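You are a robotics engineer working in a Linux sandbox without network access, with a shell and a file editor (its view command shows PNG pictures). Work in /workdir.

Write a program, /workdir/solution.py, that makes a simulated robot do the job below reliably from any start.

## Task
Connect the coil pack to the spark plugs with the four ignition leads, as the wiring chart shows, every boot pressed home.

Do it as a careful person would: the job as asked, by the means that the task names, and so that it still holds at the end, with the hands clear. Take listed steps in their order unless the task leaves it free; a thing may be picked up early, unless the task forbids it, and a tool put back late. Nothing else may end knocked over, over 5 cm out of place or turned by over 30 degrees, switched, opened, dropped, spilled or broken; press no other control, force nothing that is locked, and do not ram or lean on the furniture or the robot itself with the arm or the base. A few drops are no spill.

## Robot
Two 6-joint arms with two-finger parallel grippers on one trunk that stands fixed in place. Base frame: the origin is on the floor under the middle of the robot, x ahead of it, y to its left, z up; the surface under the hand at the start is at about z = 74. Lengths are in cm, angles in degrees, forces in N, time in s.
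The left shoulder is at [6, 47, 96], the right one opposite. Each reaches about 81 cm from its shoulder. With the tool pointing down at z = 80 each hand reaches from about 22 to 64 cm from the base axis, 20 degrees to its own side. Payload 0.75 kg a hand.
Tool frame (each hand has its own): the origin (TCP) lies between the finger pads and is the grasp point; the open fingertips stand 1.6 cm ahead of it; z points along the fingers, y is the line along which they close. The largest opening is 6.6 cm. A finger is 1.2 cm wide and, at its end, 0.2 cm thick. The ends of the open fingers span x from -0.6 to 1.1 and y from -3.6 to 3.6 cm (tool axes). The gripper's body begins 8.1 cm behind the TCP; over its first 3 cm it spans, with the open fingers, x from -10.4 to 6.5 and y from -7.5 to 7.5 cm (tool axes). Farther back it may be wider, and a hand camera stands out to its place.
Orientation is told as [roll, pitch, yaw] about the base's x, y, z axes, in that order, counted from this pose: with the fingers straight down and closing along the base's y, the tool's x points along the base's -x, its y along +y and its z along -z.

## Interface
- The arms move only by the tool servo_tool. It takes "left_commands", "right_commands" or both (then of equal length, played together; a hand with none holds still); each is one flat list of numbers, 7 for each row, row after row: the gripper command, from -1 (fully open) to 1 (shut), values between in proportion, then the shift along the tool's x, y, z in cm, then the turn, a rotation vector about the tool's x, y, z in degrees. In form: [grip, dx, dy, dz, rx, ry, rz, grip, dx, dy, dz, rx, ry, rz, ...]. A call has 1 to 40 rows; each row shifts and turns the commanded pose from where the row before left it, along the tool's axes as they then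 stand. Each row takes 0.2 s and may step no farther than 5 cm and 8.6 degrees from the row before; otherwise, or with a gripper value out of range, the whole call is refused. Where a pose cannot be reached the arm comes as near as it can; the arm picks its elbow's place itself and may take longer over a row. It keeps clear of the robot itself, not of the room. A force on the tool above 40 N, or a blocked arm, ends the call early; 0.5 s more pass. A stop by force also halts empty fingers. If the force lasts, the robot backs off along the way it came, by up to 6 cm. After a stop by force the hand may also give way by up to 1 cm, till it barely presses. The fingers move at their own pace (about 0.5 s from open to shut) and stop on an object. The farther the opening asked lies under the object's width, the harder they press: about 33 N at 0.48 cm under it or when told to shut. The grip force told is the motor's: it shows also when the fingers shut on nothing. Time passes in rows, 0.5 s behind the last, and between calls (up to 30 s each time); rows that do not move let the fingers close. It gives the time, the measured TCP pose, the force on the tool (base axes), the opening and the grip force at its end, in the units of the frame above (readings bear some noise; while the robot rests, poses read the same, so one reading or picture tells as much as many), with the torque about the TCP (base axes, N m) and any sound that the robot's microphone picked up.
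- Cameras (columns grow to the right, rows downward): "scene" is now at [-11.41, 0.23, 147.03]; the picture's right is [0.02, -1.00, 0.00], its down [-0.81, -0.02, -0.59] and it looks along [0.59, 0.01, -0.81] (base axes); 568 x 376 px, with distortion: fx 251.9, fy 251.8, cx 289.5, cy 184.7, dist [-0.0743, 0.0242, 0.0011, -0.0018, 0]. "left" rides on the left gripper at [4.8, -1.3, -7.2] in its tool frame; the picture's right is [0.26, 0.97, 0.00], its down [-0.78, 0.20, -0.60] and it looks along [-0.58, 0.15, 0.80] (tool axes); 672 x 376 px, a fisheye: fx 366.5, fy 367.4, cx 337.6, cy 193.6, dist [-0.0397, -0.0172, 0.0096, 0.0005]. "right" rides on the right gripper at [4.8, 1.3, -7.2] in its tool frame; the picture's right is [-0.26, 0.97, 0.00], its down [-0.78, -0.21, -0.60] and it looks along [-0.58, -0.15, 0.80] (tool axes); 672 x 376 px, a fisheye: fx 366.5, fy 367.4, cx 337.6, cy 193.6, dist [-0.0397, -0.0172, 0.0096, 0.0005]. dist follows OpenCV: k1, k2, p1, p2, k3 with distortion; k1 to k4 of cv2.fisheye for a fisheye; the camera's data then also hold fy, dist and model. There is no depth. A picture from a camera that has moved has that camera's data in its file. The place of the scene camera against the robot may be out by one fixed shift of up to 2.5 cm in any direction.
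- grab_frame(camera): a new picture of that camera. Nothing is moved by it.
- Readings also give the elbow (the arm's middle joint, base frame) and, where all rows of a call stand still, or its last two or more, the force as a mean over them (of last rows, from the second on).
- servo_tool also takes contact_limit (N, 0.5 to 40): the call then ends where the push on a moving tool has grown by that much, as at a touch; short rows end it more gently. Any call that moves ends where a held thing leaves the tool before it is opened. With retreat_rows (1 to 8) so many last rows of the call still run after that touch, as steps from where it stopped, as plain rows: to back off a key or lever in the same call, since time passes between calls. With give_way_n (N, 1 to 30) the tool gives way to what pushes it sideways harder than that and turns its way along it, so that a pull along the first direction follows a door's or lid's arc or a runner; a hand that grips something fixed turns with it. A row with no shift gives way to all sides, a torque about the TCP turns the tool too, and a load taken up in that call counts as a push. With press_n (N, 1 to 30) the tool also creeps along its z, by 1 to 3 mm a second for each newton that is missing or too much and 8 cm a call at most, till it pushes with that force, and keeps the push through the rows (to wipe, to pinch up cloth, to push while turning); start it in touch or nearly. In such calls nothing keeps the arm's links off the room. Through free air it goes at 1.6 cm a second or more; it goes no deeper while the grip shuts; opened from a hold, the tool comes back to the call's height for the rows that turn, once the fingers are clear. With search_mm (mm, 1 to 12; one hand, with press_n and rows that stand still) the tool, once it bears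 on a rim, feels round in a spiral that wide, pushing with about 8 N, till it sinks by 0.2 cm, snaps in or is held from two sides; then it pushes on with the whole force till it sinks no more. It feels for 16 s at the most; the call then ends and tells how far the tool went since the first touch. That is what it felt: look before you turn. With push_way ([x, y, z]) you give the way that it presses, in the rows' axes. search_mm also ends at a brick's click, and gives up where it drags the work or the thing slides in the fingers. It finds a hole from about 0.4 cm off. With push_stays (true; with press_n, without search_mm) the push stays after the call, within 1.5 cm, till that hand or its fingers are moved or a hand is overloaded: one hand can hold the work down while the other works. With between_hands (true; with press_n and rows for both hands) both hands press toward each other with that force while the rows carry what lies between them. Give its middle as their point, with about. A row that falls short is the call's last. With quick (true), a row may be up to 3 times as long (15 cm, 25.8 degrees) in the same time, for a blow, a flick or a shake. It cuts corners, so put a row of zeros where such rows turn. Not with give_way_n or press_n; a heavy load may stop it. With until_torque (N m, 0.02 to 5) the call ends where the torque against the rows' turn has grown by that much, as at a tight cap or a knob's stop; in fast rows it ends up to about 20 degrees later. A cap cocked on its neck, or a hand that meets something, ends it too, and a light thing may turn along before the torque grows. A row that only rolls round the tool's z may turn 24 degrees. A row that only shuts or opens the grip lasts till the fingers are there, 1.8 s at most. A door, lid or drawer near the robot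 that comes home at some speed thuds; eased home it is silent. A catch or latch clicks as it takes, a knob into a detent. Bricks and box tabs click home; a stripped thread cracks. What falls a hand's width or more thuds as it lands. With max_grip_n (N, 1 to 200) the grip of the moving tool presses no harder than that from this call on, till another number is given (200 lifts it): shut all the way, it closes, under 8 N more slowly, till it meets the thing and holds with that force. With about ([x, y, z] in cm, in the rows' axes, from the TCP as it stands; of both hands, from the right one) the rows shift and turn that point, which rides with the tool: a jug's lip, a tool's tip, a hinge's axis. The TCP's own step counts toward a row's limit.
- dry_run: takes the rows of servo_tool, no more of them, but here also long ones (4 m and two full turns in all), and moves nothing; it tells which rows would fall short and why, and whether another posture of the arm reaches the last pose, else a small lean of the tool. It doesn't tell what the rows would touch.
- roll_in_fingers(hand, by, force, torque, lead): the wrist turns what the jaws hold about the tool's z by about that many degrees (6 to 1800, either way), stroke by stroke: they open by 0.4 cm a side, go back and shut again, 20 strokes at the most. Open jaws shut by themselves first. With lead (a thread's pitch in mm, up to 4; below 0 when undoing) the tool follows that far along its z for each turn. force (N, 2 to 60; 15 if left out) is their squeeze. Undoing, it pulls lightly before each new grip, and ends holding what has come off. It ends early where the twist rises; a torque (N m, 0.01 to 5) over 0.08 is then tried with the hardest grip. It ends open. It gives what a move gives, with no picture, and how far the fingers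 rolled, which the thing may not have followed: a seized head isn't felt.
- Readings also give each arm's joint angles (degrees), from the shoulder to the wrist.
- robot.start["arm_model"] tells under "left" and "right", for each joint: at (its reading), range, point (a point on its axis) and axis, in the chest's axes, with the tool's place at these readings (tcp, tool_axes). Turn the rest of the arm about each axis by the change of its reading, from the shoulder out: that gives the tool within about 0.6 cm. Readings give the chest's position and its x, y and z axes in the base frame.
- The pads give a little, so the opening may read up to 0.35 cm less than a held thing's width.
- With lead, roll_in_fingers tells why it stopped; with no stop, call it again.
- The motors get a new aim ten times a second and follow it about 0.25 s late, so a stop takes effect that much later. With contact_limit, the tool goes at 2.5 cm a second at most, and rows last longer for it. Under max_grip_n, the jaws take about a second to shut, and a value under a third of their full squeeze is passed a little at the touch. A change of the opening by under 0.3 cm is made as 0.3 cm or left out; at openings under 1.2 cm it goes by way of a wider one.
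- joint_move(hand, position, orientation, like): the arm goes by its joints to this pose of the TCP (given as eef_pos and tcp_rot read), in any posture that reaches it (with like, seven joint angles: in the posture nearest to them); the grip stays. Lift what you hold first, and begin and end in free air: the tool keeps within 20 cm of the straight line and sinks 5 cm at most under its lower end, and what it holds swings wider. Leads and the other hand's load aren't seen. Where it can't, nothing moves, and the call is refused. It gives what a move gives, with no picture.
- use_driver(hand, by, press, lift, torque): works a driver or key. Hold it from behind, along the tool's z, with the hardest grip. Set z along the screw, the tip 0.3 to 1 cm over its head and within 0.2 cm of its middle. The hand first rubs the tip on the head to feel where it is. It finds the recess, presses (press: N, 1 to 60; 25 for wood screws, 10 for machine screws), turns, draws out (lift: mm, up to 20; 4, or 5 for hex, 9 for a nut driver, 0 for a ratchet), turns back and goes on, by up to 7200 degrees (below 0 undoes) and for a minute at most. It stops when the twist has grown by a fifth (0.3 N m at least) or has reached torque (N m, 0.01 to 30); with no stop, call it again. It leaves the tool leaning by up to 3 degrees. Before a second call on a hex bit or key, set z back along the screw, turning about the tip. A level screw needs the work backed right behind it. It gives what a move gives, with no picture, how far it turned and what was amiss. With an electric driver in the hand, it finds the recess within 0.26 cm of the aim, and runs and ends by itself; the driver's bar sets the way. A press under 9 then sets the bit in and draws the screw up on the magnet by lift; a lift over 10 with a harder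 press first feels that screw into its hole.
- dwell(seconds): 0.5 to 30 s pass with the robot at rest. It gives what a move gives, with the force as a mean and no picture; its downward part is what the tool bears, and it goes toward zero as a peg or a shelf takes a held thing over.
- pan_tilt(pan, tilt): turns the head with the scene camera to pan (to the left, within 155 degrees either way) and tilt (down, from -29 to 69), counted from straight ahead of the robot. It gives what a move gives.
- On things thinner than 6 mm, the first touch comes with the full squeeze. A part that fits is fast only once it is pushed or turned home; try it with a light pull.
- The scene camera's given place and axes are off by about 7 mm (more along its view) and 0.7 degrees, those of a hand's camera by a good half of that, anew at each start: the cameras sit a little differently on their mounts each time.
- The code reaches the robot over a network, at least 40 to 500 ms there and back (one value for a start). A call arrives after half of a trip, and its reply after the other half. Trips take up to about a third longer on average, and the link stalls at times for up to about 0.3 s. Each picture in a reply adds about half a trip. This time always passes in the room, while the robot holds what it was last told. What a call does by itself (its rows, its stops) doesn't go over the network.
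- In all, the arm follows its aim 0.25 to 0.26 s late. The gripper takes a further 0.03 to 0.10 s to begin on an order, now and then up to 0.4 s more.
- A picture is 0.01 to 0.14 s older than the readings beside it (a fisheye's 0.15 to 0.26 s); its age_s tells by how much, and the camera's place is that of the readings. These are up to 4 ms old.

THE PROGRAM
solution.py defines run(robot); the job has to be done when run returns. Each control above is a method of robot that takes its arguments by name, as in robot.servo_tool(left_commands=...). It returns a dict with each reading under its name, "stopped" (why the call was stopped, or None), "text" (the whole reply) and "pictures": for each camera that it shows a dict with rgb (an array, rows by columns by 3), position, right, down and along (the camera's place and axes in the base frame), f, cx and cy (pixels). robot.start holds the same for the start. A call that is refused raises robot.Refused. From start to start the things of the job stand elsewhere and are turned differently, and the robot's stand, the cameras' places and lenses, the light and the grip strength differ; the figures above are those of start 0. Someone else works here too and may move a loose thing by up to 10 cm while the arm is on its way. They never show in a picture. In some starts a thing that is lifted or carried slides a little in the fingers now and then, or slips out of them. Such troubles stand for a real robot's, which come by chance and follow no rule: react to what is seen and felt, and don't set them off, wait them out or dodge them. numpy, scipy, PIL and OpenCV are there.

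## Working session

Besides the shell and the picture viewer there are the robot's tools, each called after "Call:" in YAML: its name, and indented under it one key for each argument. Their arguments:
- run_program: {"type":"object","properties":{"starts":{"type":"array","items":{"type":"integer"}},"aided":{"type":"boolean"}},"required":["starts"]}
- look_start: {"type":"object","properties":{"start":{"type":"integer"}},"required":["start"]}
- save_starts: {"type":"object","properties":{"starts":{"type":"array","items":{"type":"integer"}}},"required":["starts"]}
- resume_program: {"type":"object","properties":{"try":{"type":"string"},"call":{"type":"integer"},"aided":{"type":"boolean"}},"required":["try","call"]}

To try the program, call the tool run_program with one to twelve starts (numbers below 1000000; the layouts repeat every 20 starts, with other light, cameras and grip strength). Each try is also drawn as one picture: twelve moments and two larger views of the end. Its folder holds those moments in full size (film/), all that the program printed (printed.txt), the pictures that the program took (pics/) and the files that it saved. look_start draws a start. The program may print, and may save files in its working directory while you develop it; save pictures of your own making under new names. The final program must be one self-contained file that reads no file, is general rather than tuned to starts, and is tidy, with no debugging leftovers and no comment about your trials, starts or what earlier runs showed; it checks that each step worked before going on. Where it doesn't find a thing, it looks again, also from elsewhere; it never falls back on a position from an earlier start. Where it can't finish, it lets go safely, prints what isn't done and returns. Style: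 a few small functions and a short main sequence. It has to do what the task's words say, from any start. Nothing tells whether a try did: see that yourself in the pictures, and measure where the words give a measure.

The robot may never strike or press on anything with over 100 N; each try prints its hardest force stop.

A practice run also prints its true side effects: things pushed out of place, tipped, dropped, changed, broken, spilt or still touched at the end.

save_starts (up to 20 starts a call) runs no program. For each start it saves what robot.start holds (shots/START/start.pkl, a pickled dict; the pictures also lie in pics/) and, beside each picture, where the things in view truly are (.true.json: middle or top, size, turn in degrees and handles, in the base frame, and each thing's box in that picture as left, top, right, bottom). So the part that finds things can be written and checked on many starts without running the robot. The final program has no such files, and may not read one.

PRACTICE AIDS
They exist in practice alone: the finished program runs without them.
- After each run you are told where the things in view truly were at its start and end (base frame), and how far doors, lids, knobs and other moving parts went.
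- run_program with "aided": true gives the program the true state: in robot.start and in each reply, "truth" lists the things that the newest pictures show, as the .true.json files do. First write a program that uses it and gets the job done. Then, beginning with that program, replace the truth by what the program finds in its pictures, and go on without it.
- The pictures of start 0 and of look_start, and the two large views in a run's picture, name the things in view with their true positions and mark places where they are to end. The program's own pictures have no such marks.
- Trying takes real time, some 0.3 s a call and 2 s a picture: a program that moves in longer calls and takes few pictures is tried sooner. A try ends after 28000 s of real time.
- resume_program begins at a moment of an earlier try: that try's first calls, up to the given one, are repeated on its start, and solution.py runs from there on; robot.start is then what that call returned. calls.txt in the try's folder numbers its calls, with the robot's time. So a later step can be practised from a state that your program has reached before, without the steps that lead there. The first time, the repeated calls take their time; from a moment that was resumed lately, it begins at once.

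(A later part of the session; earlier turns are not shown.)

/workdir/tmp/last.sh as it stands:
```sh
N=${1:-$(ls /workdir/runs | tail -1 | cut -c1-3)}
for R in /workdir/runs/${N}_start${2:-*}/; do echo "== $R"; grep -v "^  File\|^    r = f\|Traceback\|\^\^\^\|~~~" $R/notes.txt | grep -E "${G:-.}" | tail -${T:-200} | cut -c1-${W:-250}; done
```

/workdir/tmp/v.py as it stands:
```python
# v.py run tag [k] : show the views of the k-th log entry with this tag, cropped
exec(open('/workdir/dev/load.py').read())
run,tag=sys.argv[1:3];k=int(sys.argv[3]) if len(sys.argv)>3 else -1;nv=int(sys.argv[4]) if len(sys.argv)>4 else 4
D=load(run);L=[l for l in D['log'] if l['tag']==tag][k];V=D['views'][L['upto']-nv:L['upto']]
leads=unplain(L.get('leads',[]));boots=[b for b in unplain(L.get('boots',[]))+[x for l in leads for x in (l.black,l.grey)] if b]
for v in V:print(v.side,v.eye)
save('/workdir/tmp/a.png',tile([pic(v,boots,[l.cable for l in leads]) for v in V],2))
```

Call:
run_program:
  starts: [1,2,3,8]
  aided: true

```text
start 1: the program ran to its end; ended at 2841 s after 1352 calls; force stops 0; side effects: none; picture: runs/025_start1/film.png
truly, at the start (base frame, cm): blue ignition lead middle [58.3, 25.9, 74.6]; long black boot middle [45.0, 28.3, 75.3], turned -90.0 degrees; short grey boot middle [46.9, 23.5, 74.8], turned -90.0 degrees; blue ignition lead middle [44.1, 14.8, 74.6]; long black boot middle [31.7, 18.7, 75.3], turned -107.0 degrees; short grey boot middle [32.1, 13.5, 74.8], turned -107.0 degrees; blue ignition lead middle [43.9, -30.1, 74.6]; long black boot middle [30.3, -29.4, 75.3], turned -83.0 degrees; short grey boot middle [32.8, -33.9, 74.8], turned -83.0 degrees; blue ignition lead middle [53.0, -42.6, 74.6]; long black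 boot middle [40.1, -38.3, 75.3], turned -99.0 degrees; short grey boot middle [41.3, -43.3, 74.8], turned -99.0 degrees
truly, at the end (base frame, cm): blue ignition lead middle [46.7, -5.5, 92.4]; long black boot middle [53.0, -1.5, 80.2], turned -119.0 degrees; short grey boot middle [40.5, -10.4, 80.8], turned -177.0 degrees; blue ignition lead middle [53.2, 6.0, 93.6]; long black boot middle [53.0, 5.5, 80.2], turned -81.0 degrees; short grey boot middle [54.8, 4.3, 83.4], turned -76.0 degrees; blue ignition lead middle [45.2, -8.7, 90.4]; long black boot middle [53.0, -15.5, 80.2], turned -32.0 degrees; short grey boot middle [40.5, 0.3, 80.8], turned -102.0 degrees; blue ignition lead middle [46.0, -7.2, 92.2]; long black boot middle [53.0, -8.5, 80.2], turned -26.0 degrees; short grey boot middle [40.5, -6.9, 80.8], turned -131.0 degrees
Setback: the short grey boot is not in sight
Setback: the short grey boot is not in sight
Setback: the short grey boot is no longer where it was
Setback: the short grey boot is no longer where it was
Setback: the short grey boot is not in sight
Setback: the short grey boot is no longer where it was
Setback: no boot can be taken
Setback: the short grey boot is no longer where it was
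Setback: the short grey boot is no longer where it was
Setback: the short grey boot is not in sight
Setback: the short grey boot is no longer where it was
Setback: the short grey boot is not in sight
Setback: the short grey boot is no longer where it was
Setback: the short grey boot is no longer where it was
Setback: the short grey boot is no longer where it was
Setback: the short grey boot is no longer where it was
Setback: the short grey boot is not in sight
Setback: the short grey boot is no longer where it was
Setback: the short grey boot is no longer where it was
Setback: the short grey boot is no longer where it was
Setback: the short grey boot is not in sight
Setback: the short grey boot is no longer where it was
Setback: the short grey boot is no longer where it was
Not done: the lead from tower B to plug 1.

start 2: the program ran to its end; ended at 1520 s after 804 calls; force stops 1, the hardest at 40 N; side effects: none; picture: runs/025_start2/film.png
truly, at the start (base frame, cm): blue ignition lead middle [52.0, 30.6, 74.6]; long black boot middle [38.6, 28.5, 75.3], turned -71.0 degrees; short grey boot middle [41.9, 24.6, 74.8], turned -71.0 degrees; blue ignition lead middle [46.2, 11.1, 74.5]; long black boot middle [34.6, 17.4, 75.3], turned -114.0 degrees; short grey boot middle [34.3, 12.2, 74.8], turned -115.0 degrees; blue ignition lead middle [46.2, -32.1, 74.6]; long black boot middle [32.8, -34.1, 75.3], turned -71.0 degrees; short grey boot middle [36.2, -37.9, 74.8], turned -72.0 degrees; blue ignition lead middle [51.5, -46.2, 74.6]; long black boot middle [38.0, -46.6, 75.3], turned -78.0 degrees; short grey boot middle [40.8, -50.9, 74.8], turned -79.0 degrees; wiring chart middle [70.5, -7.5, 87.3], turned -81.0 degrees
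truly, at the end (base frame, cm): blue ignition lead middle [40.9, -10.8, 92.3]; long black boot middle [48.0, -6.5, 80.2], turned -115.0 degrees; short grey boot middle [35.5, -15.4, 80.9], turned -136.0 degrees; blue ignition lead middle [39.8, -2.4, 88.7]; long black boot middle [48.0, 0.5, 80.2], turned -171.0 degrees; short grey boot middle [35.5, -8.2, 80.8], turned 99.0 degrees; blue ignition lead middle [38.7, -12.3, 86.6]; long black boot middle [48.0, -20.5, 80.2], turned -33.0 degrees; short grey boot middle [35.5, -4.6, 80.8], turned -63.0 degrees; blue ignition lead middle [41.7, -10.5, 91.9]; long black boot middle [48.0, -13.5, 80.2], turned 17.0 degrees; short grey boot middle [35.5, -11.8, 80.8], turned -138.0 degrees
Setback: the right arm was stopped (stopped in row 14 (right hand): the force on the tool passed its limit at 40 N (the readings are from after the stop); the commanded pose is now the measured one)
Setback: the short grey boot is not in sight

start 3: the program ran to its end; ended at 1889 s after 968 calls; force stops 4, the hardest at 48 N; side effects: none; picture: runs/025_start3/film.png
truly, at the start (base frame, cm): blue ignition lead middle [48.5, 39.7, 74.6]; long black boot middle [38.6, 49.0, 75.3], turned -123.0 degrees; short grey boot middle [37.6, 44.0, 74.8], turned -124.0 degrees; blue ignition lead middle [43.8, 29.7, 74.6]; long black boot middle [30.3, 30.3, 75.3], turned -82.0 degrees; short grey boot middle [32.8, 25.8, 74.8], turned -83.0 degrees; blue ignition lead middle [41.2, -25.6, 74.6]; long black boot middle [31.1, -16.5, 75.3], turned -122.0 degrees; short grey boot middle [30.2, -21.6, 74.8], turned -122.0 degrees; blue ignition lead middle [47.3, -40.3, 74.6]; long black boot middle [36.3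, -32.3, 75.3], turned -116.0 degrees; short grey boot middle [36.0, -37.5, 74.8], turned -116.0 degrees; wiring chart middle [71.4, 13.1, 87.3], turned -102.0 degrees
truly, at the end (base frame, cm): blue ignition lead middle [38.9, 7.5, 89.8]; long black boot middle [48.0, 8.5, 80.2], turned -126.0 degrees; short grey boot middle [35.5, -0.4, 80.9], turned -138.0 degrees; blue ignition lead middle [40.7, 13.5, 91.3]; long black boot middle [48.0, 15.5, 80.2], turned -162.0 degrees; short grey boot middle [35.5, 6.8, 80.8], turned 118.0 degrees; blue ignition lead middle [38.7, 2.3, 86.0]; long black boot middle [48.0, -5.5, 80.2], turned 7.0 degrees; short grey boot middle [35.5, 10.4, 80.8], turned -68.0 degrees; blue ignition lead middle [39.3, 6.0, 89.4]; long black boot middle [48.0, 1.5, 80.2], turned -16.0 degrees; short grey boot middle [35.5, 3.2, 80.9], turned -83.0 degrees
Setback: the left arm was stopped (stopped in row 14 (left hand): the force on the tool passed its limit at 42 N (the readings are from after the stop); the commanded pose is now the measured one)
Setback: the short grey boot is not in sight
Setback: the short grey boot is not in sight
Setback: the short grey boot does not go into its hole
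Setback: the short grey boot is not in sight
Setback: the short grey boot is no longer where it was
Setback: the right arm was stopped (stopped in row 4 (right hand): the force on the tool passed its limit at 40 N (the readings are from after the stop); the commanded pose is now the measured one)

start 8: the program ran to its end; ended at 1473 s after 667 calls; force stops 0; side effects: none; picture: runs/025_start8/film.png
truly, at the start (base frame, cm): blue ignition lead middle [39.5, 50.8, 74.6]; long black boot middle [27.2, 45.0, 75.3], turned -55.0 degrees; short grey boot middle [31.5, 42.2, 74.8], turned -55.0 degrees; blue ignition lead middle [47.3, 26.5, 74.6]; long black boot middle [34.5, 30.8, 75.3], turned -98.0 degrees; short grey boot middle [35.5, 25.7, 74.8], turned -99.0 degrees; blue ignition lead middle [41.9, -21.4, 74.6]; long black boot middle [28.7, -18.1, 75.3], turned -94.0 degrees; short grey boot middle [30.3, -23.0, 74.8], turned -94.0 degrees; blue ignition lead middle [36.3, -40.0, 74.6]; long black boot middle [25.7, -31.5, 75.3], turned -119.0 degrees; short grey boot middle [25.1, -36.6, 74.8], turned -119.0 degrees; wiring chart middle [69.7, 9.9, 87.3], turned -91.0 degrees
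truly, at the end (base frame, cm): blue ignition lead middle [42.0, 10.6, 92.4]; long black boot middle [48.0, 15.5, 80.2], turned -160.0 degrees; short grey boot middle [35.5, 6.8, 80.8], turned 147.0 degrees; blue ignition lead middle [40.7, 5.0, 92.0]; long black boot middle [48.0, 8.5, 80.2], turned -71.0 degrees; short grey boot middle [35.5, -0.4, 80.8], turned -135.0 degrees; blue ignition lead middle [40.9, 2.4, 91.0]; long black boot middle [48.0, -5.5, 80.2], turned -26.0 degrees; short grey boot middle [35.5, 10.3, 80.8], turned -104.0 degrees; blue ignition lead middle [41.4, 5.3, 91.3]; long black boot middle [48.0, 1.5, 80.2], turned -17.0 degrees; short grey boot middle [35.5, 3.2, 80.8], turned -105.0 degrees
```

```bash
cd /workdir; W=200 T=400 sh tmp/last.sh 025 1 | head -150
```

```text
== /workdir/runs/025_start1/
#135 t242 c28  plan right 0.0 head 65 pitch 33 q[  34.   40.   90.   96.   26. -119.] [0.8 0.  0.6] 0.7
#138 t249 c29  again 19 [-0.09  0.01 -0.08] [ 0.   -0.03 -0.  ] 0.90
#150 t260 c29  took [-0.15 -0.04 -0.19] w 1.6 33.0
#151 t261 c29   route right 65 clear [1.49 3.41 2.58] ease 14 strain 0.0 top 90 roll -0.0 0.6
#154 t278 c29  carried head -0 pitch 37 q[ 64.  29. 107. -76.  47. 120.] [-0.2  -0.12  2.03] w 1.6
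#162 t288 c31  measured 22 [-0.18 -0.12 -0.  ] [ 0.01 -0.04 -0.01] 0.64 at [-0.05 -0.18  2.21] [-0.02 -0.05 -1.  ] true [0.07 0.09 2.24] [ 0.    0.05 -1.  ]
#179 t304 c31  entered True [ 0.07  0.02 -0.92] [ 0.01  0.   -1.  ] [-5.8, -7.0, 10.9] true [ 0.07  0.12 -0.76] [ 0.    0.02 -1.  ]
#181 t311 c31    call servo_tool {'press_n': 20, 'give_way_n': 1} {'heard': 'snap'} 
#181 t311 c31  pressed  grey 20 [ 0.13  0.06 -1.49] [ 0.04  0.01 -1.  ] [-1.4, -4.0, 21.0] true [ 0.07  0.12 -1.36] [ 0.    0.02 -1.  ]
#196 t336 c34  in_hole black 26 [ 0.01  0.02 -4.75] [ 0.01  0.01 -1.  ] 0.56
#196 t336 c35  in_hole  grey 26 [-0.01 -0.01 -1.38] [-0.02  0.02 -1.  ] 0.43
#198 t346 c36 STEP 3 C ['2', 'D']
#216 t377 c46  survey 32 [black [ 36.6 -37.9  75.1] [-0.99  0.15 -0.  ] s0.98 ->  grey [ 39.2 -43.2  74.7] [-0.99  0.16  0.  ] s0.72 n37 top75] False
#216 t377 c46  survey 32 [black [ 26.8 -30.   75.1] [-0.99 -0.13  0.  ] s0.79 ->  grey [ 30.7 -34.4  74.7] [-0.99 -0.13 -0.  ] s0.51 n37 top75] False
#216 t377 c46  plan right 0.8 head 171 pitch 51 q[ 7. 51. 79. 10. 88. 12.] [0.78 0.   0.63] 0.7
#216 t377 c47  plan right 1.4 head -173 pitch 51 q[26. 44. 96. 12. 78. 12.] [0.78 0.   0.63] 0.7
#219 t390 c47  again 33 [-0.18  0.03 -0.1 ] [0.   0.   0.02] 1.15
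#228 t399 c47  took [-0.21  0.04 -0.  ] w 1.63 33.1
#229 t401 c47   route right 30 clear [ 3.23 10.79  3.65] ease 13 strain 0.0 top 92 roll -0.0 0.6
#231 t410 c47  carried head 65 pitch 40 q[ 31.  32.  88.  62.  29. -82.] [-0.29 -0.24  1.56] w 1.63
#239 t423 c49  measured 36 [ 0.01 -0.05  0.07] [-0. -0.  0.] 0.75 at [-0.22 -0.13  1.54] [-0.01 -0.01 -1.  ] true [-0.09  0.02  1.6 ] [-0.01 -0.03 -1.  ]
#253 t436 c49  entered True [ 0.03  0.05 -2.05] [-0.   -0.01 -1.  ] [-4.6, -1.5, 5.4] true [ 0.04  0.07 -2.1 ] [-0.01 -0.02 -1.  ]
#257 t451 c49    call servo_tool {'press_n': 30, 'give_way_n': 1} {'heard': 'snap'} 
#257 t451 c49  pressed black 30 [ 0.29  0.35 -4.91] [ 0.04  0.05 -1.  ] [-7.9, -4.5, 34.4] true [ 0.06  0.13 -4.8 ] [-0. -0. -1.]
#272 t468 c52  in_hole black 40 [ 0.03  0.   -4.69] [ 0.01  0.   -1.  ] 0.49
#272 t468 c53  in_hole  grey 40 [-0.01 -0.02 -1.45] [-0.03 -0.03 -1.  ] 0.36
#272 t468 c55  in_hole black 40 [ 0.03  0.01 -4.64] [ 0.01 -0.   -1.  ] 0.46
#280 t491 c57  inspected 3 42 [black [53.  -8.6 76.9] [ 0.01 -0.   -1.  ] s0.46 ->  grey [56.7 -9.3 81.4] [-0.04  0.04 -1.  ] s0.45 n37 top102]
#280 t491 c57 STEP 3 C ['2', '3', 'D']
#280 t491 c57  plan left inf 
#280 t491 c58  plan right 1.2 head 89 pitch 35 q[ 22.  53.  62.  63.  58. -97.] [0.8 0.  0.6] 0.7
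#283 t497 c58  again 43 [-0.06  0.06 -0.09] [-0.01 -0.01 -0.  ] 0.86
#289 t503 c58  took [ 0.01  0.15 -0.16] w 1.03 32.9
#290 t505 c59   route right 59 clear [1.76 3.92 1.96] ease 12 strain 0.0 top 89 roll -0.5 0.5
#293 t520 c59  carried head -26 pitch 37 q[ 67.  44.  77. -56.  74. 116.] [ 0.   -0.3   2.07] w 1.03
#301 t530 c61  measured 46 [0.12 0.01 0.01] [-0.01 -0.01  0.02] 0.51 at [-0.05 -0.26  1.95] [ 0.01 -0.02 -1.  ] true [ 0.05 -3.48 -1.36] [-0.    0.02 -1.  ]
#314 t543 c61  entered True [ 0.04 -0.   -1.13] [ 0.01 -0.01 -1.  ] [-4.9, -9.9, 9.1] true [ 0.06  0.08 -0.76] [-0.  0. -1.]
#315 t547 c61    call servo_tool {'press_n': 14, 'give_way_n': 1} {'heard': 'snap'} 
#315 t547 c61  pressed  grey 14 [ 0.08  0.03 -1.69] [ 0.02 -0.01 -1.  ] [-5.3, -11.5, 16.7] true [ 0.06  0.08 -1.36] [-0.  0. -1.]
#330 t567 c64  in_hole black 50 [ 0.03 -0.   -4.73] [ 0.01  0.   -1.  ] 0.56
#330 t567 c65  in_hole  grey 50 [-0.02  0.01 -1.29] [-0.02 -0.01 -1.  ] 0.50
#330 t567 c67  in_hole black 50 [ 0.01 -0.01 -4.73] [ 0. -0. -1.] 0.49
#330 t567 c68  in_hole  grey 50 [-0.01  0.02 -1.26] [ 0.01  0.03 -1.  ] 0.49
#332 t582 c69 STEP 1 B ['2', '3', 'C', 'D']
#351 t618 c80  survey 56 [black [28.4 19.6 75.1] [-0.95  0.3  -0.02] s0.79 -> None n37 top75] True
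#351 t618 c80  survey 56 [black [28.2 17.2 74.2] [-0.95  0.3  -0.02] s0.57 -> None n37 top76] True
#351 t618 c80  plan left 69.7 head -164 pitch 64 q[36. 41. 92. 22. 65.  3.] [0.93 0.   0.37] 1.2
#351 t618 c80  plan left inf 
#354 t635 c81  again 57 [ 0.02 -0.   -0.12] [0.   0.   0.02] 0.90
#358 t640 c81  took [ 0.03 -0.03 -0.01] w 1.6 32.9
#359 t642 c81   route left 31 clear [3.57 9.92 3.65] ease 31 strain 0.0 top 92 roll -0.2 0.4
#361 t651 c81  carried head -4 pitch 23 q[ 55.  40.  85. -91.  46. 116.] [-0.19  0.38  1.76] w 1.6
#369 t662 c82  measured 60 [ 0.05  0.08 -0.06] [ 0.01  0.01 -0.02] 0.68 at [-0.25  0.41  1.7 ] [-0.04  0.02 -1.  ] true [-0.11  0.41  1.8 ] [-0.03 -0.01 -1.  ]
#383 t676 c82  entered True [ 0.05  0.01 -2.1 ] [ 0.01  0.01 -1.  ] [-3.8, 5.1, 8.8] true [-0.05  0.12 -2.  ] [-0.02 -0.   -1.  ]
#387 t690 c82    call servo_tool {'press_n': 30, 'give_way_n': 1} {'heard': 'snap'} 
#387 t690 c82  pressed black 30 [ 0.83 -0.35 -5.14] [ 0.13 -0.04 -0.99] [2.1, 1.4, 37.7] true [ 0.01  0.13 -4.8 ] [-0. -0. -1.]
#403 t720 c86  in_hole black 64 [ 0.02  0.   -4.66] [ 0.01  0.   -1.  ] 0.58
#403 t720 c87  in_hole  grey 64 [ 0.01 -0.   -1.43] [ 0.01  0.01 -1.  ] 0.34
#403 t720 c89  in_hole black 64 [ 0.02 -0.   -4.72] [ 0.01 -0.   -1.  ] 0.52
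#403 t720 c90  in_hole  grey 64 [-0.01 -0.   -1.34] [ 0.01  0.04 -1.  ] 0.46
#403 t720 c92  in_hole black 64 [ 0.   -0.01 -4.71] [ 0. -0. -1.] 0.38
#411 t747 c95  inspected 1 66 [black [53.   5.4 76.8] [ 0. -0. -1.] s0.38 -> None n37 top92]
#411 t747 c95 STEP 1 B ['1', '2', '3', 'C', 'D']
#411 t747 c95 PRINT Setback: the short grey boot is not in sight
#425 t768 c98  in_hole black 70 [ 0.02  0.   -4.73] [ 0.01  0.   -1.  ] 0.50
#425 t768 c99  in_hole  grey 70 [-0.02  0.02 -1.29] [-0.01 -0.01 -1.  ] 0.38
#425 t768 c101  in_hole black 70 [ 0.03  0.   -4.69] [ 0.01 -0.   -1.  ] 0.46
#425 t768 c102  in_hole  grey 70 [-0.03  0.02 -1.33] [ 0.    0.03 -1.  ] 0.55
#425 t768 c104  in_hole black 70 [ 0.01 -0.01 -4.75] [ 0.01 -0.   -1.  ] 0.49
#433 t796 c107  inspected 1 72 [black [53.   5.4 76.8] [ 0.01 -0.   -1.  ] s0.49 -> None n37 top101]
#433 t796 c107 STEP 1 B ['1', '2', '3', 'C', 'D']
#433 t796 c107 PRINT Setback: the short grey boot is not in sight
#447 t818 c110  in_hole black 76 [ 0.    0.02 -4.72] [ 0.01  0.01 -1.  ] 0.56
#447 t818 c111  in_hole  grey 76 [-0.01 -0.02 -1.37] [-0.   -0.03 -1.  ] 0.24
#456 t834 c114  in_hole  grey 79 [-0.01 -0.01 -1.36] [-0.02 -0.01 -1.  ] 0.56
#456 t834 c116  in_hole black 79 [ 0.01  0.01 -4.72] [ 0.01  0.   -1.  ] 0.55
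#456 t834 c118  in_hole  grey 79 [ 0.   -0.   -1.34] [ 0.01  0.02 -1.  ] 0.43
#456 t834 c119  in_hole black 79 [ 0.01  0.   -4.62] [ 0. -0. -1.] 0.47
#464 t864 c123  inspected 1 81 [black [53.   5.4 76.9] [ 0. -0. -1.] s0.47 ->  grey [54.9  5.  81.7] [ 0.08  0.44 -0.9 ] s0.35 n37 top101]
#464 t864 c123 STEP 1 B ['1', '2', '3', 'C', 'D']
#464 t864 c123  plan left 33.2 head 5 pitch 17 q[ 58.  57.  66. -90.  58.  91.] [0.93 0.   0.37] 1.2
#464 t864 c124  plan right 39.2 head 9 pitch 24 q[ 58.  60.  55. -80.  44. 130.] [0.87 0.   0.5 ] 1.2
#467 t871 c125  again 82 None
#467 t871 c125 PRINT Setback: the short grey boot is no longer where it was
#485 t901 c128  in_hole black 86 [ 0.03  0.02 -4.7 ] [ 0.01  0.01 -1.  ] 0.40
#485 t901 c129  in_hole  grey 86 [ 0.   -0.01 -1.52] [-0.01 -0.01 -1.  ] 0.33
#494 t916 c132  in_hole  grey 89 [ 0.01 -0.01 -1.37] [-0.01 -0.02 -1.  ] 0.51
#494 t916 c134  in_hole black 89 [ 0.02  0.01 -4.64] [ 0.01 -0.   -1.  ] 0.47
#494 t916 c135  in_hole  grey 89 [-0.02  0.02 -1.36] [-0.    0.04 -1.  ] 0.34
#494 t916 c137  in_hole black 89 [ 0.03 -0.   -4.63] [ 0.01  0.   -1.  ] 0.36
#502 t948 c141  inspected 1 91 [black [53.   5.4 76.9] [ 0.01  0.   -1.  ] s0.36 ->  grey [55.   3.3 81.1] [ 0.08  0.14 -0.99] s0.33 n37 top101]
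#502 t948 c141 STEP 1 B ['1', '2', '3', 'C', 'D']
#502 t948 c142  plan left 26.4 head 10 pitch 17 q[ 59.  62.  56. -85.  64. 106.] [0.93 0.   0.37] 1.2
#502 t948 c142  plan right 24.7 head 10 pitch 17 q[ 58.  60.  61. -97.  46. 125.] [0.93 0.   0.37] 1.2
#502 t948 c142   route right 29 clear [3.75 2.56 0.2 ] ease 11 strain 0.0 top 104 roll -0.6 0.1
#505 t956 c143  again 92 None
#505 t956 c143 PRINT Setback: the short grey boot is no longer where it was
#523 t988 c146  in_hole black 96 [ 0.02  0.   -4.72] [ 0.01  0.   -1.  ] 0.61
#523 t988 c148  in_hole  grey 96 [-0.02 -0.02 -1.31] [-0.03 -0.01 -1.  ] 0.33
#532 t1008 c151  in_hole  grey 99 [-0.01 -0.01 -1.36] [-0.02 -0.01 -1.  ] 0.52
#532 t1008 c153  in_hole black 99 [ 0.01 -0.01 -4.7 ] [ 0.01 -0.   -1.  ] 0.59
#532 t1008 c155  in_hole  grey 99 [-0.02  0.03 -1.27] [ 0.    0.04 -1.  ] 0.50
#532 t1008 c156  in_hole black 99 [ 0.01 -0.01 -4.68] [ 0.   -0.01 -1.  ] 0.54
#540 t1039 c160  inspected 1 101 [black [53.   5.4 76.8] [ 0.   -0.01 -1.  ] s0.54 -> None n37 top101]
#540 t1039 c160 STEP 1 B ['1', '2', '3', 'C', 'D']
#540 t1039 c160 PRINT Setback: the short grey boot is not in sight
#554 t1059 c163  in_hole black 105 [ 0.03  0.03 -4.73] [ 0.01  0.01 -1.  ] 0.52
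#554 t1059 c165  in_hole  grey 105 [-0.01 -0.01 -1.3 ] [-0.02 -0.02 -1.  ] 0.20
#563 t1082 c167  in_hole  grey 108 [-0.05 -0.01 -1.37] [-0.02 -0.02 -1.  ] 0.62
#563 t1082 c169  in_hole black 108 [ 0.01  0.01 -4.72] [ 0.01 -0.   -1.  ] 0.50
#563 t1082 c170  in_hole  grey 108 [-0.01  0.01 -1.4 ] [ 0.    0.03 -1.  ] 0.44
#563 t1082 c172  in_hole black 108 [ 0.02  0.01 -4.65] [ 0.  0. -1.] 0.47
#571 t1110 c176  inspected 1 110 [black [53.   5.4 76.8] [ 0.  0. -1.] s0.47 ->  grey [54.5  3.2 81.1] [-0.01  0.12 -0.99] s0.36 n37 top101]
#571 t1110 c176 STEP 1 B ['1', '2', '3', 'C', 'D']
#571 t1110 c176  plan left 23.8 head 11 pitch 21 q[ 59.  61.  55. -78.  63. 102.] [0.93 0.   0.37] 1.2
#571 t1110 c176  plan right 21.8 head 11 pitch 21 q[ 58.  58.  62. -90.  43. 119.] [0.93 0.   0.37] 1.2
#571 t1110 c177   route right 27 clear [4.61 4.05 0.14] ease 14 strain 0.0 top 104 roll -0.1 0.1
#574 t1118 c177  again 111 None
#574 t1118 c177 PRINT Setback: the short grey boot is no longer where it was
#592 t1151 c180  in_hole black 115 [ 0.02  0.01 -4.65] [ 0.02 -0.   -1.  ] 0.56
#592 t1151 c182  in_hole  grey 115 [-0.02 -0.03 -1.38] [-0.02 -0.03 -1.  ] 0.35
#592 t1151 c183  in_hole black 115 [ 0.02 -0.01 -4.72] [ 0.01 -0.01 -1.  ] 0.55
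#592 t1151 c184  in_hole  grey 115 [-0.03  0.   -1.36] [ 0.01  0.05 -1.  ] 0.40
#592 t1151 c186  in_hole black 115 [ 0.01  0.   -4.71] [ 0.01 -0.   -1.  ] 0.48
#600 t1180 c189  inspected 1 117 [black [53.   5.4 76.8] [ 0.01 -0.   -1.  ] s0.48 ->  grey [54.9  5.1 81.6] [ 0.07  0.45 -0.89] s0.48 n37 top101]
#600 t1180 c189 STEP 4 A ['1', '2', '3', 'C', 'D']
#619 t1218 c196  survey 123 [black [ 26.9 -30.3  75.2] [-0.98 -0.2  -0.01] s1.02 ->  grey [ 31.4 -34.5  74.7] [-0.98 -0.21 -0.02] s0.68 n37 top75] False
#619 t1218 c196  plan right 0.0 head -168 pitch 55 q[28. 41. 98.  9. 74. 11.] [0.82 0.   0.57] 0.7
#622 t1228 c197  again 124 [-0.14 -0.03 -0.13] [0.   0.   0.02] 1.13
#630 t1236 c197  took [-0.26 -0.08  0.07] w 1.63 33.0
#631 t1239 c197   route right 35 clear [ 4.34 11.1   3.65] ease 21 strain 0.0 top 92 roll 0.0 0.6
#633 t1249 c197  carried head 60 pitch 36 q[  24.   26.  103.   83.   29. -105.] [-0.38 -0.32  1.74] w 1.63
#641 t1260 c199  measured 127 [-0.17 -0.02  0.09] [ 0.   -0.01 -0.01] 0.60 at [-0.19 -0.09  1.8 ] [-0.01 -0.02 -1.  ] true [0.03 0.02 1.8 ] [-0.02 -0.03 -1.  ]
#656 t1274 c199  entered True [ 0.01  0.08 -2.54] [-0.  0. -1.] [0.5, -0.4, 7.6] true [ 0.09  0.13 -2.5 ] [-0. -0. -1.]
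#659 t1285 c199    call servo_tool {'press_n': 25, 'give_way_n': 1} {'heard': 'snap'} 
#659 t1285 c199  pressed black 25 [ 0.44  0.48 -4.91] [ 0.07  0.07 -1.  ] [-6.2, -2.9, 31.6] true [ 0.09  0.13 -4.8 ] [-0. -0. -1.]
#674 t1307 c203  in_hole black 131 [ 0.02  0.01 -4.64] [ 0.01  0.01 -1.  ] 0.51
#674 t1307 c204  in_hole  grey 131 [-0.02 -0.01 -1.45] [-0.03  0.   -1.  ] 0.37
#674 t1307 c206  in_hole black 131 [ 0.02 -0.   -4.69] [ 0.01 -0.   -1.  ] 0.53
#674 t1307 c207  in_hole  grey 131 [-0.02 -0.01 -1.5 ] [-0.02  0.06 -1.  ] 0.30
#683 t1329 c210  in_hole  grey 134 [-0.    0.01 -1.35] [ 0.01  0.03 -1.  ] 0.60
#683 t1329 c212  in_hole black 134 [ 0.01 -0.   -4.57] [ 0.03 -0.   -1.  ] 0.22
#692 t1353 c214  in_hole black 137 [ 0.02  0.01 -4.75] [ 0.01 -0.   -1.  ] 0.53
#698 t1366 c219  in_hole black 139 [ 0.02  0.01 -4.71] [ 0.01  0.   -1.  ] 0.50
#706 t1392 c222  inspected 1 141 [black [53.   5.4 76.7] [ 0.01 -0.   -1.  ] s0.53 ->  grey [54.9  5.1 81.6] [ 0.07  0.44 -0.89] s0.35 n37 top101]
#706 t1392 c222  inspected 4 141 [black [ 52.9 -15.6  76.8] [ 0.01  0.   -1.  ] s0.50 ->  grey [ 56.6 -16.8  81.5] [-0.02  0.03 -1.  ] s0.57 n37 top102]
#706 t1392 c222 STEP 4 A ['1', '2', '3', '4', 'C', 'D']
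#706 t1392 c223  plan left inf 
#706 t1392 c223  plan right 0.4 head 94 pitch 35 q[  14.   50.   67.   61.   66. -107.] [0.8 0.  0.6] 0.7
```

```bash
cd /workdir; export OMP_NUM_THREADS=1; python tmp/v.py 025_start1 survey 2 6; cp tmp/a.png tmp/b.png; python tmp/v.py 025_start1 inspect 4 6
```

```text
left [ 17.29  39.99 109.42]
left [26.76 12.45 95.58]
left [53.26 58.67 94.7 ]
left [35.03 75.85 94.63]
left [49.39 77.01 95.48]
left [57.82 74.05 94.96]
left [ 42.71  16.53 106.38]
right [ 35.18 -19.23 106.89]
left [ 44.56  19.01 106.26]
right [ 25.61 -11.92 100.44]
left [63.81 30.92 84.36]
left [59.24 24.9  84.72]
```

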